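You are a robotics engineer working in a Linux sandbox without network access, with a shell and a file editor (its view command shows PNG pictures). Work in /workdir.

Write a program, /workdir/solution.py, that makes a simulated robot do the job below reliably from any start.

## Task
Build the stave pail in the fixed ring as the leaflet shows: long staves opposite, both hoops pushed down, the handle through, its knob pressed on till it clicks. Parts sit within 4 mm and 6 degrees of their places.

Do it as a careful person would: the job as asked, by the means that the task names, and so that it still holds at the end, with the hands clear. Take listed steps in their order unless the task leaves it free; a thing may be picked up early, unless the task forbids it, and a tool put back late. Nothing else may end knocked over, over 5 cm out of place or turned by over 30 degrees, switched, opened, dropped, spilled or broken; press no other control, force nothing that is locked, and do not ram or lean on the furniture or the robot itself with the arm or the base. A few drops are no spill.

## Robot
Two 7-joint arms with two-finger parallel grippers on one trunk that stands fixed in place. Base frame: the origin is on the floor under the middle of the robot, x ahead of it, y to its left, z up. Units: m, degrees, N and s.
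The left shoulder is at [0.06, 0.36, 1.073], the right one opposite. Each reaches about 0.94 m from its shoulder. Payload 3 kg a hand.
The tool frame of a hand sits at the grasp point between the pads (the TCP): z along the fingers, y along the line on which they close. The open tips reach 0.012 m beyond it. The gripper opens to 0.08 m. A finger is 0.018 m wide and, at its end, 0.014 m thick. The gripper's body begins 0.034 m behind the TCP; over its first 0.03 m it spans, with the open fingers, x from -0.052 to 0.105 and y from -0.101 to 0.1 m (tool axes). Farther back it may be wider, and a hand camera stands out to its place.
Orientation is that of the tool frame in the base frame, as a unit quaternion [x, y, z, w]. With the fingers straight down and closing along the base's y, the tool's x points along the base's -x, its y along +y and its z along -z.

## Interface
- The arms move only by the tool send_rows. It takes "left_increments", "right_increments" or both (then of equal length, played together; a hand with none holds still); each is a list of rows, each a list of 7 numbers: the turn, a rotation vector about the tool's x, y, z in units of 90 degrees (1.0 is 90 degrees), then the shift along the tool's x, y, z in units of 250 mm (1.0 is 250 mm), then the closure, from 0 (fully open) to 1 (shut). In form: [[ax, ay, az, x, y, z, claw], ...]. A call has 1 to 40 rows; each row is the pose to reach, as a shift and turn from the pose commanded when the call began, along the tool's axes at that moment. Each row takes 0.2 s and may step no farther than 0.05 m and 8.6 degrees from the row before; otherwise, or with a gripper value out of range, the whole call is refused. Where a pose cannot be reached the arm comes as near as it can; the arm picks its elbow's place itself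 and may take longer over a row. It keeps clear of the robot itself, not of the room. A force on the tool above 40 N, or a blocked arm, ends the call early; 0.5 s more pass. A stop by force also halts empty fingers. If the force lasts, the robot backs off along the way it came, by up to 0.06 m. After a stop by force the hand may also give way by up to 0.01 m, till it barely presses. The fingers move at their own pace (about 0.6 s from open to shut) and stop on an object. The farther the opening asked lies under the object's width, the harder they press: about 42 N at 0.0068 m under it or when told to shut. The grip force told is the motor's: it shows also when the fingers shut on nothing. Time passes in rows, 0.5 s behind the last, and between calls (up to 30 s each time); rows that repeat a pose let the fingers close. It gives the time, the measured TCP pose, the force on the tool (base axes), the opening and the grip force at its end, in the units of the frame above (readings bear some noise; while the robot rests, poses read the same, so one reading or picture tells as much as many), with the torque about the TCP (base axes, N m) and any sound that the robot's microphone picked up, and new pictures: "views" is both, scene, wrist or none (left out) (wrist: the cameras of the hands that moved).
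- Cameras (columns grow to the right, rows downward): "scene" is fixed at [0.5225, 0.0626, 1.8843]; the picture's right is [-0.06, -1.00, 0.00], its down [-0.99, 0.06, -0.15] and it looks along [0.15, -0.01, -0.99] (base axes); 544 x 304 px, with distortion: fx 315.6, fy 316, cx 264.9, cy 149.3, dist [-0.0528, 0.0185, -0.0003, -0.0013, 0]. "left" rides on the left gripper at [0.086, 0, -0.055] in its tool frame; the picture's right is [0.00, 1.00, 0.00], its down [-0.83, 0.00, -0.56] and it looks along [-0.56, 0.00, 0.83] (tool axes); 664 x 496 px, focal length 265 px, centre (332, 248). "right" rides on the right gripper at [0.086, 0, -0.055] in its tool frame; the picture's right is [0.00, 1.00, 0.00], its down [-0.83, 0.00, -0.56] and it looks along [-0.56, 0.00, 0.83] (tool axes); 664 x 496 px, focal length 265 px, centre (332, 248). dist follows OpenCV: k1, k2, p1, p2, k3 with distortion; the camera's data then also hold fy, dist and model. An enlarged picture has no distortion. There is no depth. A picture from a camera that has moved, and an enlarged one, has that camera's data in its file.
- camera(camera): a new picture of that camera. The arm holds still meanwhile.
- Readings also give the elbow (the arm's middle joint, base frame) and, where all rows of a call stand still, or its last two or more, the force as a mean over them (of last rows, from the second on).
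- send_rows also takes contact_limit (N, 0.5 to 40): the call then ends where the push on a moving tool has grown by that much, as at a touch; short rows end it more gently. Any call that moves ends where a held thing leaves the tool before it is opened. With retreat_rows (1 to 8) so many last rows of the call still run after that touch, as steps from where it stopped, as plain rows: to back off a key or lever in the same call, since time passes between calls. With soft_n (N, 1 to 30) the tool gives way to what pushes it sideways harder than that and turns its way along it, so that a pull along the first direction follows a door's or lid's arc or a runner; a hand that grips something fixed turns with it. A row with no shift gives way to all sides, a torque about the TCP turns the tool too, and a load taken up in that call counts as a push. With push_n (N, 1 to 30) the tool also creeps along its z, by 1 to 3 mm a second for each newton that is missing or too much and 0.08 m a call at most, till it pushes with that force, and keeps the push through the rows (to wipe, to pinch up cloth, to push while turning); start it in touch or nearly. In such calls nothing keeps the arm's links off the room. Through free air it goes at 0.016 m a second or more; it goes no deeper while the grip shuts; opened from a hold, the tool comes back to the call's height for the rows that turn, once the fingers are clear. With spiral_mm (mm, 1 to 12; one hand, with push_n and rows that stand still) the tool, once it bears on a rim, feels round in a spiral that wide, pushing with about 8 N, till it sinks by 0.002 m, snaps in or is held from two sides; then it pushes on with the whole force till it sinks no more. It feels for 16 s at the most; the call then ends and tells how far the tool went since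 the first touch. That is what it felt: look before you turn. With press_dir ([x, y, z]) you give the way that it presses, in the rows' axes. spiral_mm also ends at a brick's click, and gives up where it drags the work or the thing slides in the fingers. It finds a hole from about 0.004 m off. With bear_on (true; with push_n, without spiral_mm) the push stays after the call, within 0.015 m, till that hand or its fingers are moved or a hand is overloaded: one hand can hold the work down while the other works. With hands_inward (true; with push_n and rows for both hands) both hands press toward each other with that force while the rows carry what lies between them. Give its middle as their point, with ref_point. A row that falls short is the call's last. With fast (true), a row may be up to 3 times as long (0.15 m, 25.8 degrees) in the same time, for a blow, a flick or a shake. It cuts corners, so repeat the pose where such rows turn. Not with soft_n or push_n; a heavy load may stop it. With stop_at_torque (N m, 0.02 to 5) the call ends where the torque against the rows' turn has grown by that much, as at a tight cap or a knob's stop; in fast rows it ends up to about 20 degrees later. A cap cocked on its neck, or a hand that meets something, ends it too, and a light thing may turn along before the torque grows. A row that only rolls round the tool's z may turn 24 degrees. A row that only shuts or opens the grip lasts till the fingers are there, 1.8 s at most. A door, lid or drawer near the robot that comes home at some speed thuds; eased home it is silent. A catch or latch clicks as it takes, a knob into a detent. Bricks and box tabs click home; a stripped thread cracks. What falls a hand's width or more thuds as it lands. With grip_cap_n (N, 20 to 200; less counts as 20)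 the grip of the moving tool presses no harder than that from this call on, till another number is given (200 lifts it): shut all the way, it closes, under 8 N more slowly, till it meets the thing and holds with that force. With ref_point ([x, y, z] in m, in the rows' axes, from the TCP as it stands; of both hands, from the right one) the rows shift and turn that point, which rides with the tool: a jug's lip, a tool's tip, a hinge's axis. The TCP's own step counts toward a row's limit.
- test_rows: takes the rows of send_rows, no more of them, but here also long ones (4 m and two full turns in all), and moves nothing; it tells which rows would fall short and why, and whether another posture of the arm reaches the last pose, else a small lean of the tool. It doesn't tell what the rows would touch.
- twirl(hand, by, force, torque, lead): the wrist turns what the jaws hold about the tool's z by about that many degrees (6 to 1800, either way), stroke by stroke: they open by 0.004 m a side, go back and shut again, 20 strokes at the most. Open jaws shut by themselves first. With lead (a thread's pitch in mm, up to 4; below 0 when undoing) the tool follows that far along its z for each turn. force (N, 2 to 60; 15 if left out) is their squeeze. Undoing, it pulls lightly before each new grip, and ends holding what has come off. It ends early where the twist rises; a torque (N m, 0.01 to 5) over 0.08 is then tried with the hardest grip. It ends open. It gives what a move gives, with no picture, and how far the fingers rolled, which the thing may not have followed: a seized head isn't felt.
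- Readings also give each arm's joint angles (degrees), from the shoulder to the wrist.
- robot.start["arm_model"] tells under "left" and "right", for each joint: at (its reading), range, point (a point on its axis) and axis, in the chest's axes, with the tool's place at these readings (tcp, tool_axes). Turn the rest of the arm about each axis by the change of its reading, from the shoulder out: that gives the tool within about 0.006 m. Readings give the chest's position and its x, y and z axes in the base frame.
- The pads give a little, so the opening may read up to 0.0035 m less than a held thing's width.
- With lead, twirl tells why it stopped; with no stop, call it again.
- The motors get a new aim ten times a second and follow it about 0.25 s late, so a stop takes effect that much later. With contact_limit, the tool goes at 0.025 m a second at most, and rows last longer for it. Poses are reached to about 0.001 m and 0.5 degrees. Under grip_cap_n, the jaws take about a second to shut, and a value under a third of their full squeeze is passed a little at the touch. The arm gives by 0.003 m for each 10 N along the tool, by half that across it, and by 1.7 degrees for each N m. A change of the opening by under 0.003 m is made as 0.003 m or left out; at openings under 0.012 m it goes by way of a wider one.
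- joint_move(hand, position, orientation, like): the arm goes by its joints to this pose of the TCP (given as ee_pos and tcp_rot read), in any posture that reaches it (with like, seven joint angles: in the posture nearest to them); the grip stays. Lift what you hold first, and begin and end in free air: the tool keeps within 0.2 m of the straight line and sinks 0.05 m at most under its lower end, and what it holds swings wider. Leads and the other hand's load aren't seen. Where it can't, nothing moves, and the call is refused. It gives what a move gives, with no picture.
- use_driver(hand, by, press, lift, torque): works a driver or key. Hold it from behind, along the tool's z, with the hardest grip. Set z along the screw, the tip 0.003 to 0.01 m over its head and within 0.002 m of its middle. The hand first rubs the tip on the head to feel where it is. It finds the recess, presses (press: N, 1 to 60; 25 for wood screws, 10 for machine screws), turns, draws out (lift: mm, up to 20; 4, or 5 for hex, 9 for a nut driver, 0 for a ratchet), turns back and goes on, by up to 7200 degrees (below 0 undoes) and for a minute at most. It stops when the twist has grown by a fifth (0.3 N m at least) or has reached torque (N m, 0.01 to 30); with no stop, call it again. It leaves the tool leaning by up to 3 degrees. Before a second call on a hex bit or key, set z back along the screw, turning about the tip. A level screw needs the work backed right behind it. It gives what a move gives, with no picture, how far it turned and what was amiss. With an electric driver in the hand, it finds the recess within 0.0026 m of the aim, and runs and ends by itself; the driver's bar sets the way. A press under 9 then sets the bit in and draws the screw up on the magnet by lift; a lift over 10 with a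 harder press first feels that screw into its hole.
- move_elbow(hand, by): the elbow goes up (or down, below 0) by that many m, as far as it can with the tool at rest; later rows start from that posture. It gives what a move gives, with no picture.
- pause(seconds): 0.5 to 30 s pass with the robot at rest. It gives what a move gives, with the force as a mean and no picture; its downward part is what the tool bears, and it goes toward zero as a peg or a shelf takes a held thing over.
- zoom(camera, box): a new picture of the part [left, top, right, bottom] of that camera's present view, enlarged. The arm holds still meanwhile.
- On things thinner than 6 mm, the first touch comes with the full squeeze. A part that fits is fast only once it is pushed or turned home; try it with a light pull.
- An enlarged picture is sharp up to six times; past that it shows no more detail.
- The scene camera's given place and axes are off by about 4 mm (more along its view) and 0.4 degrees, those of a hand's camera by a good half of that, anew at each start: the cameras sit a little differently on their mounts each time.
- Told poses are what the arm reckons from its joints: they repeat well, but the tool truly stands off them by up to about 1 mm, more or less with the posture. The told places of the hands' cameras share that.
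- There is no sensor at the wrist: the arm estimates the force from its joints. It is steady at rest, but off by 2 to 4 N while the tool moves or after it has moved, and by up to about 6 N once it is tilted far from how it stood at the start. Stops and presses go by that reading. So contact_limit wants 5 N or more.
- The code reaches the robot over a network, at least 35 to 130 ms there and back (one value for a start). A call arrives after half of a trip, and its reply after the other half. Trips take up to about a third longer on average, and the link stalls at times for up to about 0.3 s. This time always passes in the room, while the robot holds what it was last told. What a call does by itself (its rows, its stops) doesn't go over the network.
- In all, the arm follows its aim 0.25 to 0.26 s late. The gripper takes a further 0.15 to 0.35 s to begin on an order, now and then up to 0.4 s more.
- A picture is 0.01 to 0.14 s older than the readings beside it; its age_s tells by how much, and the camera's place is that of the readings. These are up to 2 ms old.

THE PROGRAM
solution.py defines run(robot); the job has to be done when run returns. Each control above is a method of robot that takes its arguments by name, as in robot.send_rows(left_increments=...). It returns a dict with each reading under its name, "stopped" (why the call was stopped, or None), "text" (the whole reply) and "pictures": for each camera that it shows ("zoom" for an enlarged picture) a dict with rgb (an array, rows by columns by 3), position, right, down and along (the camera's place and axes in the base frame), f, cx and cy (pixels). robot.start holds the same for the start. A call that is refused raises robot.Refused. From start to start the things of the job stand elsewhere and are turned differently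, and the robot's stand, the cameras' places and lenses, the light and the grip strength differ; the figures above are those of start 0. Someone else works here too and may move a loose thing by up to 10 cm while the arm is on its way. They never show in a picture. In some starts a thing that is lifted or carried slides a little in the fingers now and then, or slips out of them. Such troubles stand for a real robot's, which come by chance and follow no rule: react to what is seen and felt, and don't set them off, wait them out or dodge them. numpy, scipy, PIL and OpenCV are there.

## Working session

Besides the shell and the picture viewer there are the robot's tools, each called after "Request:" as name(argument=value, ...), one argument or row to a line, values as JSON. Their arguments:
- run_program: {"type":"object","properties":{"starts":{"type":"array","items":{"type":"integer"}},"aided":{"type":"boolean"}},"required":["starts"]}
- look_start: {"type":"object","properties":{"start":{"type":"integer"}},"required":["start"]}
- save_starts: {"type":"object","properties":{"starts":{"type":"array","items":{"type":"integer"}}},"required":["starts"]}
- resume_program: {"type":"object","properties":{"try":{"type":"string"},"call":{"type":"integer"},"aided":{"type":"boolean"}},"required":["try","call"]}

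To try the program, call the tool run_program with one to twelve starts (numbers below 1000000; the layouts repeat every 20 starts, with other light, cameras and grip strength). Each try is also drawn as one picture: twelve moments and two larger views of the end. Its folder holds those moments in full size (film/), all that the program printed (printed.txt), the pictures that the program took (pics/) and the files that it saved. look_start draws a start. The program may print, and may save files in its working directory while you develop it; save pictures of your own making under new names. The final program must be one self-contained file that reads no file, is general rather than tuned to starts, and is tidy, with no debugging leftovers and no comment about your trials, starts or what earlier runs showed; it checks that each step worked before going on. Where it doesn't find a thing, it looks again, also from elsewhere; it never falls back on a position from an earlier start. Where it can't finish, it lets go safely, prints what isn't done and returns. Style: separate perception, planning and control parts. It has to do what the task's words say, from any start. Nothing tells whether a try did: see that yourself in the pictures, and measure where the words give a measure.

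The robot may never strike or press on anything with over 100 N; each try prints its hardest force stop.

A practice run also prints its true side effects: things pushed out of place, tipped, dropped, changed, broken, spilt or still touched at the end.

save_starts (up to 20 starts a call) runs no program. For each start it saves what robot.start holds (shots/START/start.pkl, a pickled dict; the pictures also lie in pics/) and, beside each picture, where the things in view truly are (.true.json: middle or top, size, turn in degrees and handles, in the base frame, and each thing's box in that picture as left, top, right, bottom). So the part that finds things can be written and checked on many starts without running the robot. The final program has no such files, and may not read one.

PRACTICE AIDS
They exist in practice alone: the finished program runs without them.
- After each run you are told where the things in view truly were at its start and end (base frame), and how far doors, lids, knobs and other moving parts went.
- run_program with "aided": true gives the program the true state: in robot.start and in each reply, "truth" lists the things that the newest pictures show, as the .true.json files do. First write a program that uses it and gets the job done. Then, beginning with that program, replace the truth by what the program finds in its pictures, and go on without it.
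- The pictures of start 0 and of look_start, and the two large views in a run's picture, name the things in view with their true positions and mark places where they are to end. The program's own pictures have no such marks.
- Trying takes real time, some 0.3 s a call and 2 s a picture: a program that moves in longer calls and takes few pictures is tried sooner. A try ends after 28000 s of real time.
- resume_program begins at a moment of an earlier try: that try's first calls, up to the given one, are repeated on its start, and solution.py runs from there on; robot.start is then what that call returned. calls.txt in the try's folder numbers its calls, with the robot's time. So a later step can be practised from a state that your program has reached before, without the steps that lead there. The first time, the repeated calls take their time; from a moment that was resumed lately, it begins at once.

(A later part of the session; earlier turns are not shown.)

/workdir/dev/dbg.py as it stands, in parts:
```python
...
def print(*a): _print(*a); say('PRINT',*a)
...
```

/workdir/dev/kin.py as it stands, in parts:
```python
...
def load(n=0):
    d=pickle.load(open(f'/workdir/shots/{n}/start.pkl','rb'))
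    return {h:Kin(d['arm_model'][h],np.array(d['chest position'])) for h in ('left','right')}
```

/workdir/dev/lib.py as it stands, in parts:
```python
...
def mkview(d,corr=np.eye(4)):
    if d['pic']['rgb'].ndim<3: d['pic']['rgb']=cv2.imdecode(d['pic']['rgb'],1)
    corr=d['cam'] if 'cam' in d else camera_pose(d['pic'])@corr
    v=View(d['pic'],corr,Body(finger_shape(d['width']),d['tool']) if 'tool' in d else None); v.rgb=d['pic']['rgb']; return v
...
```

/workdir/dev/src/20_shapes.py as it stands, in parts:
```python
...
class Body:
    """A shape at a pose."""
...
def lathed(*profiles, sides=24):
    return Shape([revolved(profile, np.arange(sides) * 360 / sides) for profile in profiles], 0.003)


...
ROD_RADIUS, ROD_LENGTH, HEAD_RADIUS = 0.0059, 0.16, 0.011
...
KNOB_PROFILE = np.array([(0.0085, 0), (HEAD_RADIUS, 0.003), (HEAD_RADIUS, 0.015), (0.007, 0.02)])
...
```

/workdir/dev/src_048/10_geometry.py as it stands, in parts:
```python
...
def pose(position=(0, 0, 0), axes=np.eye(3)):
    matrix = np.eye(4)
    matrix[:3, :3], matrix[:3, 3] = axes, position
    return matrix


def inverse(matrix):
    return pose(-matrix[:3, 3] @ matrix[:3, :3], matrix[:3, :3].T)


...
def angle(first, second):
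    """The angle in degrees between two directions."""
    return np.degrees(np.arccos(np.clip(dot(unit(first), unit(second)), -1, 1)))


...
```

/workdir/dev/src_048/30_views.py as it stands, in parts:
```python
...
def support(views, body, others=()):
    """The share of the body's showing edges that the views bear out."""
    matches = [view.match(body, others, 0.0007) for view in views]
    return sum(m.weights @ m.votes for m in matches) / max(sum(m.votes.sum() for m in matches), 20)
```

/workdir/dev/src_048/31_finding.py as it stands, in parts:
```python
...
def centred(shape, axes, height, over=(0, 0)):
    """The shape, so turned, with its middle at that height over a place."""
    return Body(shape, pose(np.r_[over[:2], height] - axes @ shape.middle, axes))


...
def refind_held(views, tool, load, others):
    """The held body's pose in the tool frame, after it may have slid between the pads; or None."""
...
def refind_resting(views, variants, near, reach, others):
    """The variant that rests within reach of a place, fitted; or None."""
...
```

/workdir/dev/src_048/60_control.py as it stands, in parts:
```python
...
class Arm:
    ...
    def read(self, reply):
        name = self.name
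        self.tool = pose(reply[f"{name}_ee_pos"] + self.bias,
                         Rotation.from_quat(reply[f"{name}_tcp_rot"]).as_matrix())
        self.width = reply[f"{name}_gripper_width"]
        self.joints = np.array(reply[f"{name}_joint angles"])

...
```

```bash
cd /workdir; cat dev/src/70_workshop.py dev/src/71_stavework.py
```

```text
# ======================================================================================
# The job: what is known of the table, and moves over it
# ======================================================================================

ATTEMPTS = 6
PARKING = np.array([0.5, 0.45, 1.05])


class Workshop:
    """The two arms, and what has been seen of the table."""

    def __init__(self, robot):
        self.robot = robot
        self.left, self.right = self.arms = Arm(robot, "left"), Arm(robot, "right")
        self.floor = min(PARKING[2], *(arm.tool[2, 3] for arm in self.arms)) - 0.04
        self.tint = self.pail = self.rack = None
        self.base, self.racked, self.seated, self.fitted = [], [], [], []
        self.keep_out = np.zeros((0, 3))

    @property
    def table_height(self):
        return self.pail[2, 3] + RING_FOOT

    def bodies(self, *left_out):
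        rack = [self.rack] if self.rack else []
        return all_but(self.base + rack + self.racked + self.seated + self.fitted, *left_out)

    def place_of(self, stave):
        """The place in the ring that the stave stands nearest to."""
        bearing = azimuth(inward(self.pail, stave.middle))
        return self.pail @ pose(axes=turn(Z, bearing - wrapped(bearing - 90, period=STAVE_SPAN)))

    def other(self, arm):
        return self.left if arm is self.right else self.right

    def obstacles(self, arm):
        """Points on all that the hand has to keep off."""
        other = self.other(arm)
        return np.concatenate([self.keep_out, outward(other.tool, other.cloud()),
                               *(body.cloud for body in self.bodies())])

    def router(self, arm):
        clouds = [self.obstacles(arm)]
        if self.pail is not None:
            behind = grid(np.arange(0, 0.3, 0.008), span(0.9, 0.008), [0])
            clouds.append(self.pail[:3, 3] + 0.2 * X + behind + 2 * behind[:, :1] * Z)
        return Router(arm.kinematics, Relief(self.floor, np.concatenate(clouds)), arm.cloud())

    def travel(self, arm, goal, opening=None):
        """Takes the hand through free air to the goal."""
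        if opening is not None and opening < arm.opening:
            arm.grip(opening)
        arm.opening = arm.opening if opening is None else opening
        self.get_clear(arm)
        arm.follow(self.router(arm).route(arm.tool, arm.twist, goal))
        arm.settle(goal)

    def get_clear(self, arm):
        """Draws a hand that stands among things up and back till it is in free air."""
        router = self.router(arm)
        if router.relief.clears(shifted(arm.tool, 0.003 * Z), router.cloud):
            return
        ways = [Z] if arm.load else [-arm.tool[:3, 2], unit(Z - arm.tool[:3, 2]), Z]
        for distance, way in itertools.product(np.arange(0.01, 0.2, 0.01), ways):
            goal = shifted(arm.tool, distance * way)
            if router.relief.clears(goal, router.cloud) and arm.kinematics.spare(goal) > 0:
                arm.move(goal)
                return

    def hover_over(self, arm, goal, opening, way=None, least=0.035):
        """The nearest pose in free air from which the goal is reached in a straight line."""
        way = -goal[:3, 2] if way is None else way
        router = self.router(arm)
        for distance in np.arange(least, 0.2, 0.005):
            hover = shifted(goal, distance * way)
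            if router.relief.clears(shifted(hover, -0.002 * Z), hand_cloud(opening)):
                return hover
        raise Trouble("there is no room for the hand")

    def park(self, arm):
        goal = pose(PARKING * [1, np.sign(arm.kinematics.shoulder[1]), 1], DOWN)
        if apart(arm.tool, goal)[0] > 0.01:
            self.travel(arm, goal)
            arm.relax()

    def view(self, arm, target, direction, distance, twist=None, around=None, level=None):
        """Looks at the target from as near to the wished viewpoint as the arm gets."""
        self.get_clear(arm)
        if not arm.load:
            arm.opening = FULL_OPENING
        twist = arm.twist if twist is None else twist
        self.travel(arm, self.router(arm).viewpoint(arm.mount, target, direction, distance, twist, level))
        return arm.look(around)

    def views_of(self, arm, target, distance, leans, around=None):
        """Views from above, one after another for as long as they are wanted.

        Each leans so far toward the arm's shoulder and so far to the side. Those that the arm
        has no way to are left out.
        """
        home = unit((arm.kinematics.shoulder - target) * [1, 1, 0])
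        for toward, aside in leans:
            with contextlib.suppress(NoWay):
                yield self.view(arm, target, Z + toward * home + aside * np.cross(Z, home), distance, 0, around)

    def wide_views(self, arm, target):
        return self.views_of(arm, target, 0.42, ((0.1, 0), (0.7, 0), (0.4, 0.4), (0.4, -0.4)))

    # ---------------------------------------------------------------- getting to know the table

    def survey(self):
        self.find_pail()
        self.floor = self.table_height + RACK_HEIGHT + 0.01
        self.keep_out = outward(self.rack.pose, grid(span(0.135, 0.01), span(0.135, 0.01), [0.21]))
        for arm in self.arms:
            self.calibrate(arm)
        self.find_staves()
        self.floor, self.keep_out = self.table_height + RACK_HEIGHT, np.zeros((0, 3))

    def find_pail(self):
        self.park(self.right)
        middle = np.r_[WORK_AREA.mean(axis=0), TABLE_HEIGHTS.mean()]
        for view in self.wide_views(self.left, middle):
            self.tint = measure_table_tint(view)
            pail = find_pail(view, self.tint)
            if pail is not None:
                self.set_pail(pail)
                rack = find_rack(view, self.tint, pail)
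                if rack:
                    self.rack = rack
                    return
        raise Trouble("the ring and the rack were not found")

    def set_pail(self, pail):
        self.pail = pail
        self.base = [Body(RING, pail), Body(BOTTOM, pail)]

    def calibrate(self, arm):
        """Measures the errors of the arm and its camera, by looking at the bottom from all round."""
        self.park(self.other(arm))
        target = outward(self.pail, BOTTOM_THICKNESS * Z)
        home = unit((arm.kinematics.shoulder - target) * [1, 1, 0])
        way = np.sign(arm.kinematics.twist_range.mean())
        side = way * np.cross(Z, home)
        views = [self.view(arm, target, Z + lean, distance, way * twist, self.base[0].cloud)
                 for lean, distance, twist in (
                     (home, 0.4, 0), (0.3 * home - 0.4 * side, 0.25, -85), (0.1 * home, 0.19, 0),
                     (0.8 * home, 0.2, 0), (0.3 * home + 0.4 * side, 0.25, 85), (0.2 * home, 0.33, 170))]
        pail, correction = calibrate(views, self.pail)
        if arm is self.left:
            self.set_pail(upright_pail(pail))
        arm.calibrate(self.pail[:3, 3] - pail[:3, 3], correction)

    def find_staves(self):
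        arm, views = self.right, []
        target = self.rack.middle + 0.11 * Z
        frame_points = np.concatenate([self.keep_out, self.rack.cloud])
        for lean, twist in ((0 * X, 150), (0.3 * Y, 60), (0 * X, -20), (-0.5 * X, 0), (-0.4 * Y, 70)):
            views.append(self.view(arm, target, Z + lean, 0.28, twist, frame_points))
            rack = find_rack(views[-1], self.tint, self.pail) if len(views) >= 3 else None
            if rack:
                try:
                    self.rack, self.racked = rack, find_racked_staves(views, rack)
                    return
                except Trouble as trouble:
                    print(f"{trouble}; looking again")
        raise Trouble("the staves were not found")

    def locate(self, arm, shape):
        """Finds a loose part on the table, and makes sure of it from nearby. Returns the last view too."""
        variants = resting_poses(shape, self.table_height)
        target = self.pail[:3, 3] + 0.2 * unit(arm.kinematics.shoulder * Y) - 0.1 * X
        for wide in self.wide_views(arm, target):
            for rough in footprints(wide, self.tint, variants, 3, self.bodies()):
                around = rough.cloud + 0.2 * (rough.cloud - rough.middle) + 0.04 * unit(rough.cloud - rough.middle)
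                views = list(self.views_of(arm, rough.middle, 0.16 + shape.radius, ((0.7, 0), (0.1, 0)), around))
                body = views and refind_resting(views, variants, rough.middle, 0.01, self.bodies())
                if body:
                    return body, views[-1]
        raise Trouble("it is nowhere to be seen")

    # ---------------------------------------------------------------- holding things

    def fetch(self, arm, shape, grips_on, goals, opening, widths):
        """Picks a loose part off the table, again and again if it has been moved or slips away."""
        for _ in range(ATTEMPTS):
            body, view = self.locate(arm, shape)
            grip = plan_transfer(arm.kinematics, body, grips_on(body), goals, opening,
                                 self.obstacles(arm), clutter(view, self.tint))
            try:
                self.travel(arm, self.hover_over(arm, body.pose @ grip, opening, Z, 0.05), opening)
                body = refind_resting([arm.look(body.cloud)], [body], body.middle, 0.006, self.bodies())
                if not body:
                    raise Trouble("it is no longer where it lay")
                self.close_in(arm, body.pose @ grip, Z)
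                self.take(arm, body, widths)
                return
            except Trouble as trouble:
                print(f"Picking up a part: {trouble}")
                self.put_back(arm, opening)
        raise Trouble("it could not be picked up")

    def choose_goal(self, arm, goals, opening):
        """The row of poses, among the goals for the load, that the arm manages best."""
        goal = plan_goal(arm.kinematics, arm.tool, inverse(arm.load.pose), goals, opening, self.obstacles(arm))
        if goal.pose is None:
            raise Trouble("as it is held, its place is out of reach")
        return goal.pose

    @staticmethod
    def close_in(arm, goal, way):
        """Brings the open fingers round a thing, coming from that way."""
        if arm.feel(chained(arm.tool, [shifted(goal, 0.025 * way), goal], 0.005), 9):
            raise Trouble("the fingers met something")

    def take(self, arm, body, widths):
        """Shuts the fingers on the body, lifts it and sees how it lies in the hand."""
        arm.grip(0.0)
        if not widths[0] < arm.width < widths[1]:
            raise Trouble("the fingers did not close on it")
        arm.load, arm.source = Body(body.shape, inverse(arm.tool) @ body.pose), arm.tool
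        arm.move(shifted(arm.tool, 0.06 * Z), 0.012)
        if arm.width < widths[0]:
            arm.load = None
            raise Slipped("it slipped out of the fingers")
        self.check_load(arm)

    def check_load(self, arm):
        """Sees how the load lies in the hand by now, if it shows."""
        view = arm.look(arm.held().cloud)
        arm.load = refind_held([view], arm.tool, arm.load, self.bodies()) or arm.load

    def put_back(self, arm, opening):
        """Sets a load down where it was taken, and opens the fingers."""
        if arm.load:
            self.travel(arm, shifted(arm.source, 0.06 * Z))
            arm.feel(line(arm.tool, shifted(arm.source, 0.001 * Z), 0.005))
        arm.grip(opening)
        arm.load = None

    def leave(self):
        """Sets down what the hands still hold, and takes them clear of the work."""
        for arm in self.arms[::-1]:
            try:
                if arm.load:
                    self.put_back(arm, min(arm.width + 0.018, FULL_OPENING))
                self.park(arm)
            except (Trouble, self.robot.Refused) as trouble:
                print(f"The {arm.name} hand could not be taken clear: {trouble}")


# ======================================================================================
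# The job: the staves
# ======================================================================================

class StaveWork:
    """Brings the staves from the rack into the ring."""

    # The leaflet's order: the long ones, the far four, the near four.
    LONG_PLACES = (-90, 90)
    SHORT_PLACES = (-54, -18, 18, 54, 234, 126, 198, 162)

    def __init__(self, shop):
        self.shop = shop
        self.handover = None

    @staticmethod
    def distance(arm, body):
        return np.linalg.norm(body.middle - arm.kinematics.shoulder)

    def racked(self, shape):
        return [stave for stave in self.shop.racked if stave.shape is shape]

    def run(self):
        self.handover = min(self.racked(SHORT_STAVE), key=lambda stave: self.distance(self.shop.left, stave)).pose
        for places, choose in ((self.LONG_PLACES, self.choose_long), (self.SHORT_PLACES, self.choose_short)):
            for degrees in places:
                arm = self.seat(self.shop.pail @ pose(axes=turn(Z, degrees)), choose)
                self.inspect(arm, 0.0035)

    def choose_long(self, place, seated):
        shop = self.shop
        stave = min(self.racked(LONG_STAVE), key=lambda body: body.middle[1])
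        racked = Surroundings(all_but(shop.racked, stave), stave.pose)
        plans = {arm: plan_long_seating(arm.kinematics, stave.pose, place, racked, seated) for arm in shop.arms}
        arm = min(plans, key=lambda arm: plans[arm].cost)
        return arm, stave, plans[arm]

    def choose_short(self, place, seated):
        """The right arm takes staves as they stand; the left reaches only the handover place."""
        shop = self.shop
        stave = min(self.racked(SHORT_STAVE), key=lambda body: self.distance(shop.right, body))
        plan = plan_short_seating(shop.right.kinematics, stave.pose, place, seated)
        if plan.cost < 3:
            return shop.right, stave, plan
        other_plan = plan_short_seating(shop.left.kinematics, self.handover, place, seated)
        if other_plan.cost > plan.cost:
            return shop.right, stave, plan
        return shop.left, self.hand_over(), other_plan

    def hand_over(self):
        """The stave at the handover place, after bringing one there if need be."""
        shop = self.shop
        for stave in self.racked(SHORT_STAVE):
            if np.linalg.norm(stave.middle - outward(self.handover, SHORT_STAVE.middle)) < 0.02:
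                return stave
        stave = max(self.racked(SHORT_STAVE), key=lambda body: self.distance(shop.right, body))
        self.fetch(shop.right, stave, face_grip(1, depth=0.016))
        return self.put_in_rack(shop.right, self.handover)

    def seat(self, place, choose):
        """Stands a stave at its place, taking it afresh if that fails. Returns the arm that did it."""
        shop = self.shop
        seated = Surroundings(shop.seated, place)
        for _ in range(ATTEMPTS):
            arm, stave, plan = choose(place, seated)
            self.fetch(arm, stave, plan.grip)
            try:
                self.lower(arm, lambda: plan_descent(shop.router(arm), arm.load, place, plan, seated))
            except Slipped:
                raise
            except Trouble as trouble:
                print(f"Seating a stave: {trouble}")
                self.put_in_rack(arm, stave.pose)
                continue
            self.let_go(arm, place, seated)
            stave.pose = place
            shop.seated.append(stave)
            return arm
        raise Trouble("a stave could not be seated")

    # ---------------------------------------------------------------- out of the rack

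    def fetch(self, arm, stave, grip):
        """Takes a stave out of the rack, again and again if it slips back."""
        self.shop.park(self.shop.other(arm))
        for _ in range(ATTEMPTS):
            try:
                self.pick(arm, stave, grip)
                return
            except Trouble as trouble:
                print(f"Taking a stave: {trouble}")
                self.shop.put_back(arm, self.opening_for(stave.shape))
                self.shop.racked = [*all_but(self.shop.racked, stave), stave]
                self.look_for(arm, stave)
        raise Trouble("a stave could not be taken from the rack")

    @staticmethod
    def opening_for(shape):
        return EDGE_OPENING if shape is LONG_STAVE else FACE_OPENING

    def look_for(self, arm, stave):
        """Finds the stave again, anywhere along its row of the rack."""
        shop, views = self.shop, []
        around = np.concatenate([stave.cloud + reach * stave.pose[:3, 1] for reach in (-0.11, 0.11)])
        for view in shop.views_of(arm, stave.middle, 0.27, ((0.1, 0), (0.3, 0.4), (0.3, -0.4)), around):
            views.append(view)
            for reach in (0.015, 0.11):
                seen = refind_racked(views, stave.shape, stave.pose, shop.bodies(stave), reach)
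                if seen and all(other.distance(seen.middle[None])[0] > 0.01 for other in all_but(shop.racked, stave)):
                    stave.pose = slid_to(stave, seen)
                    return
        raise Trouble("the stave is no longer in the rack")

    def pick(self, arm, stave, grip):
        shop, opening = self.shop, self.opening_for(stave.shape)
        shop.travel(arm, shop.hover_over(arm, stave.pose @ grip, opening), opening)
        seen = refind_racked([arm.look(stave.cloud)], stave.shape, stave.pose, shop.bodies(stave), 0.012)
        if not seen:
            raise Trouble("it is not where it stood")
        stave.pose = slid_to(stave, seen)
        upright = stave.pose @ grip
        shop.close_in(arm, pose((seen.pose @ grip)[:3, 3], upright[:3, :3]), -upright[:3, 2])
        if abs(stance(seen, stave.pose)[0]) > 1.5:
            arm.move(upright, 0.004)
        shop.racked.remove(stave)
        shop.take(arm, stave, (0.038, 0.05) if stave.shape is LONG_STAVE else (0.007, 0.0125))

    def put_in_rack(self, arm, place):
        stave = Body(arm.load.shape, place)
        self.lower(arm, lambda: [leaning(place, 0, 0, (0.0005, 0, rise)) for rise in (0.06, 0.04, 0.002)])
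        arm.grip(self.opening_for(stave.shape))
        arm.load = None
        self.shop.racked.append(stave)
        self.shop.get_clear(arm)
        return stave

    # ---------------------------------------------------------------- into a groove

    def lower(self, arm, plan_way):
        """Brings the held stave down a way of poses, and feels its tongue into the groove.

        The way is planned once more over the place, as the stave may have slid in the fingers.
        """
        def tools(poses, out=0.0):
            return [arm.holding(shifted(stave, out * way[-1][:3, 0])) for stave in poses]

        self.shop.travel(arm, arm.holding(plan_way()[0]))
        self.shop.check_load(arm)
        way = plan_way()
        low = max(k for k, stave in enumerate(way) if stave[2, 3] > way[-1][2, 3] + 0.028)
        arm.follow(chained(arm.tool, tools(way[:low + 1]), 0.015))
        for out in (0, 0.0015, -0.0015, 0.003, -0.003):
            self.shop.check_load(arm)
            steps = tools(way[low:], out)
            arm.settle(steps[0])
            arm.feel(chained(arm.tool, steps[1:], 0.004))
            if arm.tool[2, 3] < steps[-1][2, 3] + 0.0025:
                return
            print(f"The stave stands {1000 * (arm.tool[2, 3] - steps[-1][2, 3]):.0f} mm high; trying again")
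            arm.move(steps[0], 0.008)
        arm.follow(chained(arm.tool, tools(way[low::-1]), 0.015))
        raise Trouble("its tongue does not find the groove")

    def let_go(self, arm, place, seated):
        stave = arm.held()
        if stave.shape is LONG_STAVE:
            self.let_go_guarded(arm, place)
        elif stance(stave, place)[0] > -3:
            arm.grip(LET_GO_OPENING)
        else:
            _, upright = plan_nudge(arm.kinematics, stave, place, arm.tool[:3, :3], seated)
            arm.grip(LET_GO_OPENING)
            arm.follow(line(arm.tool, upright, 0.003, 2) + [upright], NUDGE_OPENING)
        arm.load = None
        arm.move(backed(arm.tool, 0.025), 0.008)

    def let_go_guarded(self, arm, place):
        """A long stave barely stands by itself; the other hand's fingertips keep it from tipping inward."""
        shop, guard = self.shop, self.shop.other(arm)
        obstacles = [outward(arm.tool, hand_cloud(LOOSE_EDGE_OPENING)), *(body.cloud for body in shop.bodies())]
        touch = plan_guard(guard.kinematics, place, np.concatenate(obstacles))
        aloof = shifted(touch, -GUARD_RETREAT * place[:3, 0])
        hover = shop.hover_over(guard, aloof, 0.0)
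        shop.travel(guard, hover, 0.0)
        guard.move(aloof, 0.01)
        guard.settle(aloof)
        guard.move(shifted(touch, -0.002 * place[:3, 0]), 0.003)
        for opening in (arm.width - 0.003, arm.width + 0.0005, LOOSE_EDGE_OPENING):
            arm.grip(opening)
        guard.move(shifted(touch, 0.001 * place[:3, 0]), 0.001)
        guard.move(aloof, 0.0004)
        guard.move(hover, 0.01)
        arm.grip(EDGE_OPENING)

    # ---------------------------------------------------------------- standing straight

    def inspect(self, arm, limit):
        """Sees that all seated staves stand in the groove, and sets upright those whose lean takes
        their middle farther than the limit from its place."""
        shop = self.shop
        for _ in range(ATTEMPTS):
            self.measure(arm)
            errors = {stave: abs(math.radians(stance(stave, shop.place_of(stave))[0])) * stave.shape.middle[2]
                      for stave in shop.seated}
            stave = max(errors, key=errors.get)
            if errors[stave] < limit:
                return
            print("A stave leans; setting it upright")
            arm = self.straighten(stave)
        raise Trouble("a stave does not stay upright")

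    def measure(self, arm):
        shop, views = self.shop, []
        shop.park(shop.other(arm))
        places = {stave: shop.place_of(stave) for stave in shop.seated}
        around = np.concatenate([body.cloud for body in shop.base + shop.seated])
        for view in shop.views_of(arm, outward(shop.pail, 0.09 * Z), 0.27, ((0.3, 0), (0.5, 0.5), (0.5, -0.5)), around):
            views.append(view)
            seen = {stave: refind_seated(views, stave, place, shop.bodies(stave))
                    for stave, place in places.items()}
            if all(seen[stave] and stance(seen[stave], place)[2][2] < 0.004 for stave, place in places.items()):
                for stave in seen:
                    stave.pose = seen[stave].pose
                return
        raise Trouble("a stave does not stand in the groove")

    def straighten(self, stave):
        shop, place = self.shop, self.shop.place_of(stave)
        seated = Surroundings(all_but(shop.seated + shop.fitted, stave), place)
        plans = [(*plan_nudge(arm.kinematics, stave, place, (place @ face_grip(side, slant))[:3, :3], seated), arm)
                 for arm, side, slant in itertools.product(shop.arms, (-1, 1), (-15, 15))]
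        _, upright, arm = min(plans, key=lambda plan: plan[0])
        height = 2 * stave.shape.middle[2] - 0.007
        way = outward(stave.pose, [mid_wall(height), 0, height]) - outward(upright, FINGERTIP * Z)
        astride = shifted(upright, dot(way, place[:3, 0]) * place[:3, 0])
        shop.park(shop.other(arm))
        shop.travel(arm, shop.hover_over(arm, astride, NUDGE_OPENING), NUDGE_OPENING)
        shop.close_in(arm, astride, -astride[:3, 2])
        arm.follow(line(arm.tool, upright, 0.003) + [upright])
        arm.move(backed(arm.tool, 0.025), 0.008)
        return arm
```

```bash
cd /workdir; cat dev/src/72_hoopwork.py dev/src/73_handlework.py dev/src/80_run.py dev/dbg.py dev/m1.py dev/lib.py dev/ed.py
```

```text
# ======================================================================================
# The job: the hoops
# ======================================================================================

class HoopWork:
    """Lays a hoop over the staves and pushes it down to its ledge."""

    WIDTHS = (0.001, 0.005)

    def __init__(self, shop, shape):
        self.shop, self.shape = shop, shape
        self.hoop = None

    def run(self):
        shop = self.shop
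        shop.park(shop.right)
        self.lay_on(shop.left)
        self.hoop = Body(self.shape, hoop_seat(self.shape, shop.pail))
        shop.fitted.append(self.hoop)
        self.measure(shop.left)
        for _ in range(3):
            self.push(shop.left, range(100, 181, 5))
            self.push(shop.right, range(260, 179, -5))
            self.measure(shop.right)
            distance, tilt = self.error()
            if distance < 0.0025 and tilt < 2:
                return
            print(f"The hoop is still {1000 * distance:.0f} mm off its ledge")
        raise Trouble("the hoop does not go down")

    def error(self):
        seat = hoop_seat(self.shape, self.shop.pail)
        return np.linalg.norm(self.hoop.pose[:3, 3] - seat[:3, 3]), angle(self.hoop.pose[:3, 2], Z)

    def lay_on(self, arm):
        shop = self.shop
        goals = hoop_goals(self.shape, centre_of_tops(shop.seated, shop.pail))
        for _ in range(ATTEMPTS):
            shop.fetch(arm, self.shape, hoop_grips, goals, HOOP_OPENING, self.WIDTHS)
            try:
                self.lower(arm, goals)
                return
            except Trouble as trouble:
                print(f"Laying a hoop on: {trouble}")
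                shop.put_back(arm, HOOP_OPENING)
        raise Trouble("the hoop could not be laid on")

    def lower(self, arm, goals):
        """The inner finger cannot follow below the short staves' tops, so the hoop is let go there."""
        shop = self.shop
        above, low = shop.choose_goal(arm, goals, LET_GO_OPENING)
        shop.travel(arm, arm.holding(above))
        shop.check_load(arm)
        arm.settle(arm.holding(above))
        arm.move(arm.holding(shifted(low, 0.02 * Z)), 0.008)
        shop.check_load(arm)
        end = arm.holding(low)
        end[2, 3] += shop.pail[2, 3] + SHORT_HEIGHT + 0.002 - finger_corners(end, LET_GO_OPENING)[:, 2].min()
        arm.settle(shifted(end, 0.018 * Z))
        if arm.feel(line(arm.tool, end, 0.003)):
            raise Trouble("it catches on the staves")
        arm.grip(LET_GO_OPENING)
        arm.load = None

    def measure(self, arm):
        shop, views = self.shop, []
        around = np.concatenate([body.cloud for body in shop.seated + shop.base])
        for view in shop.views_of(arm, outward(shop.pail, 0.07 * Z), 0.27, ((1.2, 0), (1, 0.8), (1, -0.8)), around):
            views.append(view)
            seen = refind_hoop(views, self.shape, shop.pail, shop.bodies(self.hoop))
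            if seen:
                self.hoop.pose = seen.pose
                return
        raise Trouble("the hoop cannot be seen on the pail")

    def push(self, arm, bearings):
        """Presses on the hoop's rim with the shut fingertips."""
        shop = self.shop
        shop.park(shop.other(arm))
        touch = plan_hoop_push(arm.kinematics, self.shape, shop.pail, bearings, shop.obstacles(arm))
        rim = self.hoop.cloud[:, 2].max() - (shop.pail[2, 3] + self.shape.ledge + self.shape.height)
        start = shifted(touch, (max(rim, 0) + 0.006) * Z)
        hover = shop.hover_over(arm, start, 0.0)
        shop.travel(arm, hover, 0.0)
        arm.move(start, 0.01)
        arm.settle(start)
        arm.feel(line(arm.tool, shifted(touch, -0.003 * Z), 0.0015), 12)
        arm.move(start, 0.005)
        arm.move(hover, 0.01)


# ======================================================================================
# The job: the handle and its knob
# ======================================================================================

class HandleWork:
    """The left hand puts the handle through, and holds it while the right presses the knob on."""

    WIDTHS = (0.017, 0.025)
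    PLAY, PRESS_STEP = 0.0017, 0.0015

    def __init__(self, shop):
        self.shop = shop
        self.uprights = self.crowns = self.entry = self.exit = self.axis = None

    def measure_holes(self):
        shop, views = self.shop, []
        self.uprights = sorted((stave for stave in shop.seated if stave.shape is LONG_STAVE),
                               key=lambda stave: -stave.middle[1])
        self.crowns = np.concatenate([stave.cloud[stave.shape.cloud[:, 2] > SHORT_HEIGHT]
                                      for stave in self.uprights])
        for arm, leans in ((shop.right, ((1.0, -0.8), (1.5, 1.2))), (shop.left, ((1.0, 0.8), (0.1, 0)))):
            shop.park(shop.other(arm))
            views += shop.views_of(arm, self.crowns.mean(axis=0), 0.22, leans, self.crowns)
        for stave in self.uprights:
            others = shop.bodies(stave)
            stave.pose = fit(views, stave, [0.001, 0.002, 0.0005, 1, 1, 1.5], others, FOOT).pose
            if support(views, stave, others) < LEAST_SUPPORT:
                raise Trouble("the long staves cannot be made out")
        self.entry, self.exit = (outward(stave.pose, [outer_radius(HOLE_HEIGHT), 0, HOLE_HEIGHT])
                                 for stave in self.uprights)
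        self.axis = unit(self.entry - self.exit)

    # ---------------------------------------------------------------- the handle

    def put_through(self):
        shop, arm = self.shop, self.shop.left
        for _ in range(ATTEMPTS):
            self.measure_holes()
            goals = rolled_goals(self.entry - (ROD_LENGTH - self.PLAY) * self.axis, self.axis, ROD_LENGTH + 0.012)
            shop.fetch(arm, HANDLE, lambda body: round_grips(body, shop.table_height), goals,
                       ROUND_OPENING, self.WIDTHS)
            try:
                self.thread(arm, goals)
                return
            except Trouble as trouble:
                print(f"Putting the handle through: {trouble}")
                self.draw_out(arm)
                shop.park(shop.right)
                shop.put_back(arm, ROUND_OPENING)
        raise Trouble("the handle could not be put through")

    def thread(self, arm, goals):
        """Goes in by stages, aiming anew before each hole and seeing that the pail has not been pushed."""
        shop = self.shop
        before, home = shop.choose_goal(arm, goals, ROUND_OPENING)
        shop.travel(arm, arm.holding(shifted(before, 0.02 * self.axis)))
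        shop.keep_out = outward(arm.holding(home), arm.cloud())
        self.watch()
        shop.keep_out = np.zeros((0, 3))
        across = np.linalg.norm(self.entry - self.exit)
        offset = self.sight(arm)
        for depth in (-0.008, 0.012, across / 2, across - 0.02, across - 0.004, ROD_LENGTH - self.PLAY):
            wanted = pose(self.entry - depth * self.axis, home[:3, :3])
            for _ in range(3):
                tool = shifted(arm.holding(wanted), offset)
                if arm.feel(line(arm.tool, tool, 0.004, 1)):
                    raise Trouble("the handle meets something")
                arm.settle(tool)
                offset = self.sight(arm)
                if apart(shifted(arm.held().pose, -offset), wanted)[0] < 0.0008:
                    break

    def watch(self):
        """The right hand's camera looks at the handle's way from the side."""
        return self.shop.view(self.shop.right, self.entry, 0.35 * Z - X, 0.25, 0, self.crowns, self.axis)

    def sight(self, arm):
        """Sees where the held handle is as against the long staves, with both hands' cameras.

        Returns by how much the arm's told place is off here.
        """
        shop = self.shop
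        around = np.concatenate([self.crowns, arm.held().cloud])
        views = [arm.look(around), shop.other(arm).look(around)]
        others = [*shop.bodies(), arm.held()]
        offsets = [register(view, self.uprights, others) for view in views]
        if any(np.linalg.norm(offset) > 0.003 for offset in offsets):
            raise Trouble("the pail has been pushed")
        load = refind_held(views, shifted(arm.tool, -offsets[0]), arm.load, shop.bodies())
        if not load:
            raise Trouble("the handle cannot be made out")
        arm.load = load
        return offsets[0]

    def draw_out(self, arm):
        self.shop.keep_out = np.zeros((0, 3))
        depth = dot(self.entry - arm.held().pose[:3, 3], self.axis) if arm.load else -1
        if depth > -0.015:
            arm.move(shifted(arm.tool, (depth + 0.02) * self.axis), 0.006)

    # ---------------------------------------------------------------- the knob

    def fit_knob(self):
        shop = self.shop
        try:
            self.bring_knob(shop.right)
            self.release(shop.right)
        finally:
            self.release(shop.left)

    def release(self, arm):
        self.shop.fitted.append(arm.held())
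        arm.grip(ROUND_OPENING)
        arm.load = None
        arm.move(backed(arm.tool, 0.04), 0.008)

    def bring_knob(self, arm):
        shop = self.shop
        handle = shop.left.held()
        goals = rolled_goals(outward(handle.pose, KNOB_DEPTH * Z), -handle.pose[:3, 2], KNOB_DEPTH + 0.03)
        for _ in range(ATTEMPTS):
            shop.fetch(arm, KNOB, lambda body: round_grips(body, shop.table_height), goals,
                       ROUND_OPENING, self.WIDTHS)
            try:
                self.put_knob_on(arm, goals)
                return
            except Trouble as trouble:
                print(f"Putting the knob on: {trouble}")
                shop.put_back(arm, ROUND_OPENING)
        raise Trouble("the knob could not be put on")

    def put_knob_on(self, arm, goals):
        shop = self.shop
        far, home = shop.choose_goal(arm, goals, ROUND_OPENING)
        shop.travel(arm, arm.holding(far))
        way = -home[:3, 2]
        side = np.cross(way, Z)
        for aside in 0.002 * np.array([0 * Z, Z, -Z, side, -side]):
            tool = arm.holding(shifted(home, -(KNOB_DEPTH + 0.01) * way))
            for gap in (0.01, 0.004):
                arm.move(tool, 0.008)
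                arm.settle(tool)
                tool = arm.holding(shifted(self.aim_knob(arm, home), aside - (KNOB_DEPTH + gap) * way))
            arm.settle(tool)
            if self.press(arm, way, 0.004) or self.is_fast(arm, tool):
                return
            print("The knob has not clicked; trying again")
        arm.move(arm.holding(far), 0.008)
        raise Trouble("the knob does not click")

    def aim_knob(self, arm, home):
        """The knob's pose when it is home, in the places that its own arm tells."""
        shop = self.shop
        handle, upright = shop.left.held(), self.uprights[1]
        view = arm.look(np.concatenate([arm.held().cloud, handle.pose[:3, 3] + 0.03 * grid(*[(-1, 1)] * 3)]))
        arm.load = refind_held([view], arm.tool, arm.load, [*shop.bodies(), handle]) or arm.load
        offset = register(view, [upright], [*shop.bodies(), handle, arm.held()])
        handle = fit([view], handle, [0.0007, 0.0007, 0.002, 0, 0, 0], [*shop.bodies(), arm.held()])
        return pose(outward(handle.pose, KNOB_DEPTH * Z) + offset, home[:3, :3])

    def press(self, arm, way, gap):
        """Presses the knob on while the other hand holds the handle against it. Tells whether it clicked.

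        The arms give under the load. How far they have given is the measure of the force, and
        both are steered back against it so that the pail bears nothing.
        """
        shop, holder = self.shop, self.shop.other(arm)
        starts = {hand: hand.tool[:3, 3] for hand in shop.arms}
        sent = {hand: np.zeros(3) for hand in shop.arms}
        gone, given = dict(sent), 0.0
        while True:
            steps = {arm: self.PRESS_STEP * way - 0.7 * (gone[arm] - dot(gone[arm], way) * way),
                     holder: -0.7 * gone[holder] - (given > 0.001) * 0.6 * self.PRESS_STEP * way}
            reply = shift_together(shop.robot, steps)
            sent = {hand: sent[hand] + steps[hand] for hand in steps}
            gone = {hand: hand.tool[:3, 3] - starts[hand] for hand in steps}
            closed, given = dot(gone[arm] - gone[holder], way), dot(sent[arm] - gone[arm], way)
            clicked = "snap" in reply["text"] or "click" in reply["text"]
            if (clicked or reply["stopped"] or closed > gap + KNOB_DEPTH + 0.006
                    or given > (0.003 if closed < gap + 0.003 else 0.019)):
                break
        if not reply["stopped"]:
            shift_together(shop.robot, {arm: closed * way - sent[arm], holder: -sent[holder]})
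        return clicked

    @staticmethod
    def is_fast(arm, off):
        """Tries to draw the knob off with a light pull, and tells whether it holds."""
        home = arm.tool
        held = arm.feel(line(home, off, 0.002), 8)
        if held:
            arm.move(home, 0.002)
        return held

    def check(self):
        """Sees that the handle lies through both holes, with its knob all the way on."""
        shop = self.shop
        knob, handle = shop.fitted[-2:]
        shop.park(shop.left)
        self.watch()
        view = shop.right.look(np.concatenate([self.crowns, handle.cloud, knob.cloud]))
        register(view, self.uprights, shop.bodies())
        for body in (handle, knob):
            body.pose = fit([view], body, [0.001, 0.001, 0.004, 0.5, 0.5, 0], shop.bodies(body), reach=0.005).pose
            if support([view], body, shop.bodies(body)) < LEAST_SUPPORT:
                raise Trouble("the handle and its knob are not where they were let go")
        if abs(inward(handle.pose, knob.pose[:3, 3])[2] - KNOB_DEPTH) > 0.003:
            raise Trouble("the knob is not all the way on")


# ======================================================================================
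# The job from start to end
# ======================================================================================

def steps_of(shop):
    """The steps in the leaflet's order, each with its name."""
    staves, handle = StaveWork(shop), HandleWork(shop)
    return [("finding the parts", shop.survey),
            ("standing the staves in the ring", staves.run),
            ("fitting the broad hoop", HoopWork(shop, BROAD_HOOP).run),
            ("fitting the narrow hoop", HoopWork(shop, NARROW_HOOP).run),
            ("setting the staves straight", lambda: staves.inspect(shop.right, 0.0025)),
            ("putting the handle through", handle.put_through),
            ("pressing the knob on", handle.fit_knob),
            ("checking the staves", lambda: staves.inspect(shop.left, 0.0025)),
            ("checking the handle", handle.check)]


def run(robot):
    shop = Workshop(robot)
    steps = steps_of(shop)
    try:
        while steps:
            steps[0][1]()
            steps.pop(0)
    except (Trouble, robot.Refused) as trouble:
        print(f"Stopping: {trouble}. Not done: {', '.join(name for name, _ in steps)}.")
    else:
        print("The pail is built.")
    shop.leave()


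import pickle,sys,time as _time
np.set_printoptions(precision=1,suppress=True,linewidth=200)
LOG=[]; CALLS=[0]; QUIET=open('dbg.txt','w'); G=globals()
def say(*a): _print('[%d]'%CALLS[0],*a,file=QUIET,flush=True)
_print=print
def print(*a): _print(*a); say('PRINT',*a)
class Spy:
    def __init__(s,r): s._r=r; s.start=r.start; s.Refused=r.Refused; s.truth=r.start.get('truth'); s.pic=None; s.last=None
    def __getattr__(s,n):
        f=getattr(s._r,n)
        def g(**kw):
            CALLS[0]+=1; r=f(**kw)
            if r.get('pictures'): s.truth=r.get('truth'); s.pic=list(r['pictures'].values())[0]
            if 'time' in r: s.last=r
            for l in r['text'].split('\n'):
                if 'heard' in l or 'out of reach' in l: say('   ',l[:150])
            if r.get('stopped'): say('    STOP',r['stopped'][:70],r['left_wrist_force'],r['right_wrist_force'])
            if 'left_increments' in kw and 'right_increments' in kw: say('   both',*(np.array(r[k])*f for k,f in(('left_ee_pos',1e3),('right_ee_pos',1e3),('left_wrist_force',1),('right_wrist_force',1))))
            return r
        return g
def nm(shape): return next((k for k,v in G.items() if v is shape),None)
def near(truth,body):
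    key={'SHO':'short','LON':'long','BRO':'broad','NAR':'narrow','HAN':'pail handle','KNO':'knob'}[nm(body.shape)[:3]]
    truth=[t for t in truth or [] if key in t['name']]
    if not truth: return ''
    t=min(truth,key=lambda t:np.linalg.norm(np.array(t['centre'])-body.middle))
    return 'vs truth %s tilt %s/%.1f'%((body.middle-t['centre']+OFF)*1e3,t['tilt'],angle(body.pose[:3,2],Z))
OFF=np.zeros(3)
def pack(x):
    if isinstance(x,list): return [pack(y) for y in x]
    if isinstance(x,Body): return (nm(x.shape),x.pose)
    return nm(x) if isinstance(x,Shape) else x
def spy(robot):
    R=Spy(robot); look=Arm.look
    def look2(s,around=None):
        v=look(s,around); pic=dict(R.pic); pic['rgb']=cv2.imencode('.jpg',np.ascontiguousarray(pic['rgb'],np.uint8),[1,97])[1]
        v.rec=dict(pic=pic,cam=v.pose,tool=s.tool,width=s.width,truth=R.truth,call=CALLS[0],arm=s.name); return v
    Arm.look=look2
    def wrap(name,show):
        f=G[name]
        def g(views,*a):
            a0=[pack(x) for x in a]; r=f(views,*a); t=[x for v in views for x in v.rec.get('truth') or []]
            for v in views: v.rec['cam']=v.pose
            LOG.append(dict(fn=name,views=[v.rec for v in views],args=a0,out=r and r.pose))
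            out='NONE' if r is None else show(r,views,t,*a)
            if out: say(name[7:],out)
            return r
        G[name]=g
    def st(r,views,t,shape,place,others,*a):
        l,s,f=stance(r,place); return 'lean %.1f sway %.1f foot %s sup %.2f %s'%(l,s,f*1e3,support(views,r,others),near(t,r))
    def se(r,views,t,stave,place,others):
        l,s,f=stance(r,place); sup=support(views,r,others)
        if abs(l)>1.5 or abs(s)>1.5 or np.abs(f).max()>.002 or sup<.6: return '%.0f '%azimuth(place[:3,0])+st(r,views,t,0,place,others)
    def hd(r,views,t,tool,load,others):
        b=Body(r.shape,tool@r.pose); d=r.pose@inverse(load.pose)
        return '%s shift %s turn %s sup %.2f %s'%(nm(r.shape)[:3],d[:3,3]*1e3,np.degrees(Rotation.from_matrix(d[:3,:3]).as_rotvec()),support(views,b,others),near(t,b))
    def ot(r,views,t,*a): return '%s %s sup %.2f %s'%(nm(r.shape),r.middle*1e3,support(views,r,a[-1]),near(t,r))
    wrap('refind_racked',st); wrap('refind_seated',se); wrap('refind_held',hd); wrap('refind_resting',ot); wrap('refind_hoop',ot)
    frs=G['find_racked_staves']
    def frs2(views,rack):
        e=dict(fn='frs',views=[v.rec for v in views],args=[rack.pose],out=None); LOG.append(e); r=frs(views,rack); e['out']=pack(r)
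        say('rack',rack.middle*1e3,' '.join('%.0f,%.0f:%.2f'%(*b.middle[:2]*1e3,support(views,b,[rack,*all_but(r,b)])) for b in r)); return r
    G['find_racked_staves']=frs2
    fp=G['footprints']
    def fp2(view,tint,variants,count=3,known=()):
        r=fp(view,tint,variants,count,known); LOG.append(dict(fn='fp',views=[view.rec],args=[tint,nm(variants[0].shape),pack(list(known))],out=pack(r)))
        say('footprints',nm(variants[0].shape),[tuple(int(x) for x in b.middle*1e3) for b in r]); return r
    G['footprints']=fp2
    reg=G['register']
    def reg2(v,l,o): r=reg(v,l,o); say('reg',v.rec['arm'][0],r*1e3,*['%.2f'%support([v],b,o) for b in l]); return r
    G['register']=reg2
    return R
def dump(): pickle.dump(LOG,open('log.pkl','wb'))
def save(shop,tag):
    S=dict(call=CALLS[0],arms=[(a.bias,a.correction,a.mount,a.kinematics.__dict__,pack(a.load),a.source,a.opening,a.focal,a.centre,a.picture_size) for a in shop.arms],
      tint=shop.tint,pail=shop.pail,rack=shop.rack.pose,floor=shop.floor,last={k:v for k,v in shop.robot.last.items() if k!='pictures'},**{k:pack(getattr(shop,k)) for k in ('racked','seated','fitted')})
    pickle.dump(S,open('state_%s.pkl'%tag,'wb')); say('STATE',tag)
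def restore(R,path):
    S=pickle.load(open(path,'rb')); B=lambda x: x and Body(G[x[0]],x[1]); shop=Workshop.__new__(Workshop); shop.robot=R; arms=[]; CALLS[0]=S['call']; R.last=S['last']
    for name,t in zip(('left','right'),S['arms']):
        a=Arm.__new__(Arm); a.robot,a.name=R,name; a.kinematics=Kinematics.__new__(Kinematics)
        a.bias,a.correction,a.mount,a.kinematics.__dict__,l,a.source,a.opening,a.focal,a.centre,a.picture_size=t; a.load=B(l); a.read(S['last']); arms.append(a)
    shop.left,shop.right=shop.arms=tuple(arms); shop.tint,shop.floor,shop.rack=S['tint'],S['floor'],Body(RACK,S['rack']); shop.set_pail(S['pail']); shop.keep_out=np.zeros((0,3))
    for k in ('racked','seated','fitted'): setattr(shop,k,[B(x) for x in S[k]])
    OFF[:]=np.array([.81,.1,.755])-shop.pail[:3,3]
    return shop
def report(R,tag,C=np.array([.81,.1])):
    out=[]
    for t in R.truth or []:
        c=np.array(t['centre']); d=c[:2]-C
        if np.linalg.norm(d)<.13 and t['name']!='pail bottom':
            if 'stave' in t['name']: out.append('%s%.0f r%.0f z%.0f t%d'%(t['name'][0],np.degrees(np.arctan2(d[1],d[0])),np.linalg.norm(d)*1e3,t['foot_top_z'][0]*1e3-755,t['tilt']))
            else: out.append('%s %s t%d'%(t['name'],t['centre'],t['tilt']))
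    say(tag,' | '.join(out))
def job(robot,first=0,path=None,last=9,leave=True):
    R=spy(robot); t=_time.time(); shop=restore(R,path) if path else Workshop(R)
    seat,insp=StaveWork.seat,StaveWork.inspect
    def seat2(s,place,choose): say('=== seat',round(azimuth(place[:3,0]))); return seat(s,place,choose)
    def insp2(s,arm,lim): insp(s,arm,lim); report(R,'   ->')
    StaveWork.seat,StaveWork.inspect=seat2,insp2
    steps=steps_of(shop)
    try:
        for k in range(first,min(last+1,len(steps))):
            say('######## step',k,steps[k][0])
            if k==6 and first==6: steps[k][1].__self__.__dict__.update(restore_handle(shop))
            steps[k][1]()
            if k==0: OFF[:]=np.array([.81,.1,.755])-shop.pail[:3,3]; say('survey',shop.pail[:3,3]*1e3,shop.right.bias*1e3)
            report(R,'   =>'); save(shop,str(k))
    except (Trouble,robot.Refused) as e:
        import traceback; print('GAVE UP',k,e); say(traceback.format_exc()); save(shop,'fail')
    finally: dump(); _print('real',round(_time.time()-t))
    if leave: shop.leave()
def restore_handle(shop):
    u=sorted((b for b in shop.seated if b.shape is LONG_STAVE),key=lambda b:-b.middle[1]); a,b=(outward(x.pose,[outer_radius(HOLE_HEIGHT),0,HOLE_HEIGHT]) for x in u)
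    return dict(uprights=u,crowns=np.concatenate([x.cloud[x.shape.cloud[:,2]>SHORT_HEIGHT] for x in u]),entry=a,exit=b,axis=unit(a-b))
def rejoin(robot,path):
    R=spy(robot); shop=restore(R,path)
    for a in shop.arms: a.read(robot.start)
    return R,shop
def shot(v,name): cv2.imwrite(name,cv2.imdecode(v.rec['pic']['rgb'],1)[...,::-1])
def run(robot): job(robot)
import glob,pickle,sys,time,json
exec(''.join(open(f).read() for f in sorted(glob.glob('/workdir/dev/src/[0-9]*.py'))))
from PIL import Image
np.set_printoptions(precision=2,suppress=True,linewidth=200)
def data(n): return pickle.load(open(sorted(glob.glob(f'/workdir/runs/*_start{n}/data.pkl'))[-1],'rb'))
def mkview(d,corr=np.eye(4)):
    if d['pic']['rgb'].ndim<3: d['pic']['rgb']=cv2.imdecode(d['pic']['rgb'],1)
    corr=d['cam'] if 'cam' in d else camera_pose(d['pic'])@corr
    v=View(d['pic'],corr,Body(finger_shape(d['width']),d['tool']) if 'tool' in d else None); v.rgb=d['pic']['rgb']; return v
def draw(v,bodies,others=(),k=1):
    im=cv2.cvtColor(v.lab,cv2.COLOR_Lab2RGB); im=cv2.resize((im*255).astype(np.uint8),None,fx=k,fy=k,interpolation=cv2.INTER_CUBIC)
    for b in bodies:
        i=v.edges_of(b,[o for o in [*bodies,*others] if o is not b])
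        if len(i):
            for p in (v.normals_of(b,i)[0]+.5)*k-.5: cv2.circle(im,(int(p[0]*16),int(p[1]*16)),10,(255,0,255),-1,cv2.LINE_AA,4)
    return im
def sheet(ims,cols=2,w=None):
    if w: ims=[cv2.resize(i,(w,int(i.shape[0]*w/i.shape[1])),interpolation=cv2.INTER_AREA) for i in ims]
    H=max(i.shape[0] for i in ims); W=max(i.shape[1] for i in ims); out=np.zeros((H*((len(ims)+cols-1)//cols),W*cols,3),np.uint8)
    for k,i in enumerate(ims): out[k//cols*H:k//cols*H+i.shape[0],k%cols*W:k%cols*W+i.shape[1]]=i
    Image.fromarray(out).save('/workdir/pics/m.png')
PAIL=pose([.81,.1,.755])
def rackb(x,y): return Body(LONG_STAVE if x>.8 else SHORT_STAVE,pose([x+(0.0706 if x>.8 else 0.0728),y,0.748],turn(Z,180)))
def calibrated(D):
    out={}
    for arm in('left','right'):
        P,C=calibrate([mkview(d) for d in D['views'] if d['tag']=='cal' and d['arm']==arm],PAIL); out[arm]=(PAIL[:3,3]-P[:3,3],C)
    def mk(d):
        b,C=out[d['arm']]; v=mkview(d,C); v.pose[:3,3]+=b; return v
    return mk
def sub(p,*pairs):
    p='/workdir/dev/src/'+p; s=open(p).read()
    for a,b in pairs:
        if isinstance(a,tuple): i=s.index(a[0]); a=s[i:s.index(a[1],i)] if a[1] else s[i:]
        assert a in s,(p,a); s=s.replace(a,b)
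    open(p,'w').write(s)
```

```bash
cd /workdir; cat > dev/t2.py <<'E'
exec(open('/workdir/dev/lib.py').read())
Ls={n:pickle.load(open(f'runs/048_start{n}/log.pkl','rb')) for n in (3,5)}
for rr,dh in ((.0059,-.0001),(.006,0),(.006,-.0001),(.0059,0),(.00605,0)):
  H=lathed([(0.003, 0), (rr, 0.003), (rr, ROD_LENGTH)], KNOB_PROFILE + [dh, ROD_LENGTH]); H.sharp[:]=False
  HANDLE=H; print('--',rr,dh)
  for n,L in Ls.items():
   for i,e in enumerate(L):
    if e['fn']=='refind_held' and e['args'][1][0] in('HANDLE',) and L[i-1]['fn']=='refind_resting':
        sh=H; r=L[i-1]; vs=[mkview(d) for d in r['views']]; b=Body(sh,r['out'])
        b=refind_resting(vs,[centred(sh,b.pose[:3,:3],.758)],b.middle,.006,[])
        key='pail handle'; T=lambda d:[t for t in d['truth'] if key in t['name']][0]
        tool=e['args'][0]; ld=Body(sh,e['args'][1][1]@inverse(r['out'])@b.pose); v=[mkview(d) for d in e['views']]
        o=refind_held(v,tool,ld,[]); o2=refind_held(v,tool,o,[]); f=lambda o:((Body(sh,tool@o.pose).middle-T(e['views'][0])['centre'])*1e3,round(float(angle((tool@o.pose)[:3,2],Z)),1))
        print(n,'rest',(b.middle-T(r['views'][0])['centre'])*1e3,'prior',*f(ld),'held',*f(o),*f(o2),'sup %.2f'%support(v,Body(sh,tool@o.pose)))
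E
python3 dev/t2.py
```

```text
-- 0.0059 -0.0001
3 rest [-0.1  -0.36  0.47] prior [-0.66 -0.33  1.32] 90.1 held [ 0.37 -0.65  3.2 ] 90.8 [ 0.38 -0.72  3.6 ] 90.9 sup 0.93
3 rest [ 0.34 -0.63  0.57] prior [ 0.11 -0.41  0.11] 90.1 held [ 0.07 -0.93  1.94] 90.9 [ 0.07 -0.95  2.21] 91.1 sup 0.93
5 rest [0.37 0.45 0.4 ] prior [0.27 0.85 0.6 ] 89.6 held [0.4  0.29 2.16] 90.3 [0.4  0.27 2.37] 90.4 sup 0.95
-- 0.006 0
3 rest [-0.09 -0.29  0.12] prior [-0.64 -0.26  0.97] 90.3 held [ 0.43 -0.3   2.62] 91.4 [ 0.42 -0.26  1.93] 91.0 sup 0.93
3 rest [ 0.34 -0.56  0.21] prior [ 0.11 -0.35 -0.25] 90.3 held [ 0.09 -0.76  0.84] 90.7 [ 0.09 -0.82  1.19] 90.8 sup 0.93
5 rest [ 0.39  0.58 -0.05] prior [0.29 0.98 0.15] 89.9 held [0.39 0.42 1.47] 90.2 [0.4  0.38 1.56] 90.2 sup 0.96
-- 0.006 -0.0001
3 rest [-0.09 -0.34  0.36] prior [-0.65 -0.31  1.22] 90.1 held [ 0.38 -0.71  3.  ] 90.5 [ 0.41 -0.6   2.55] 90.4 sup 0.93
3 rest [ 0.34 -0.61  0.47] prior [ 0.11 -0.39  0.01] 90.0 held [ 0.08 -0.91  1.23] 90.5 [ 0.09 -0.93  1.34] 90.5 sup 0.93
5 rest [0.4  0.47 0.28] prior [0.3  0.87 0.48] 89.6 held [0.39 0.32 1.45] 89.8 [0.39 0.29 1.5 ] 89.8 sup 0.95
-- 0.0059 0
3 rest [-0.1  -0.3   0.21] prior [-0.66 -0.28  1.07] 90.3 held [ 0.36 -0.72  3.46] 90.9 [ 0.38 -0.7   3.6 ] 91.1 sup 0.89
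3 rest [ 0.34 -0.57  0.29] prior [ 0.11 -0.35 -0.17] 90.3 held [ 0.07 -0.85  1.88] 91.2 [ 0.08 -0.85  2.2 ] 91.5 sup 0.93
5 rest [0.37 0.56 0.06] prior [0.27 0.96 0.26] 89.9 held [0.4  0.35 2.24] 90.6 [0.41 0.32 2.48] 90.7 sup 0.95
-- 0.00605 0
3 rest [-0.08 -0.27  0.06] prior [-0.64 -0.25  0.91] 90.3 held [ 0.37 -0.72  3.  ] 90.5 [ 0.43 -0.51  2.1 ] 90.5 sup 0.89
3 rest [ 0.37 -0.55  0.14] prior [ 0.14 -0.33 -0.32] 90.3 held [ 0.1  -0.76  0.54] 90.5 [ 0.1  -0.79  0.64] 90.5 sup 0.93
5 rest [ 0.4   0.59 -0.11] prior [0.3  0.99 0.09] 89.9 held [0.39 0.45 1.13] 90.0 [0.39 0.38 1.24] 89.9 sup 0.96
```

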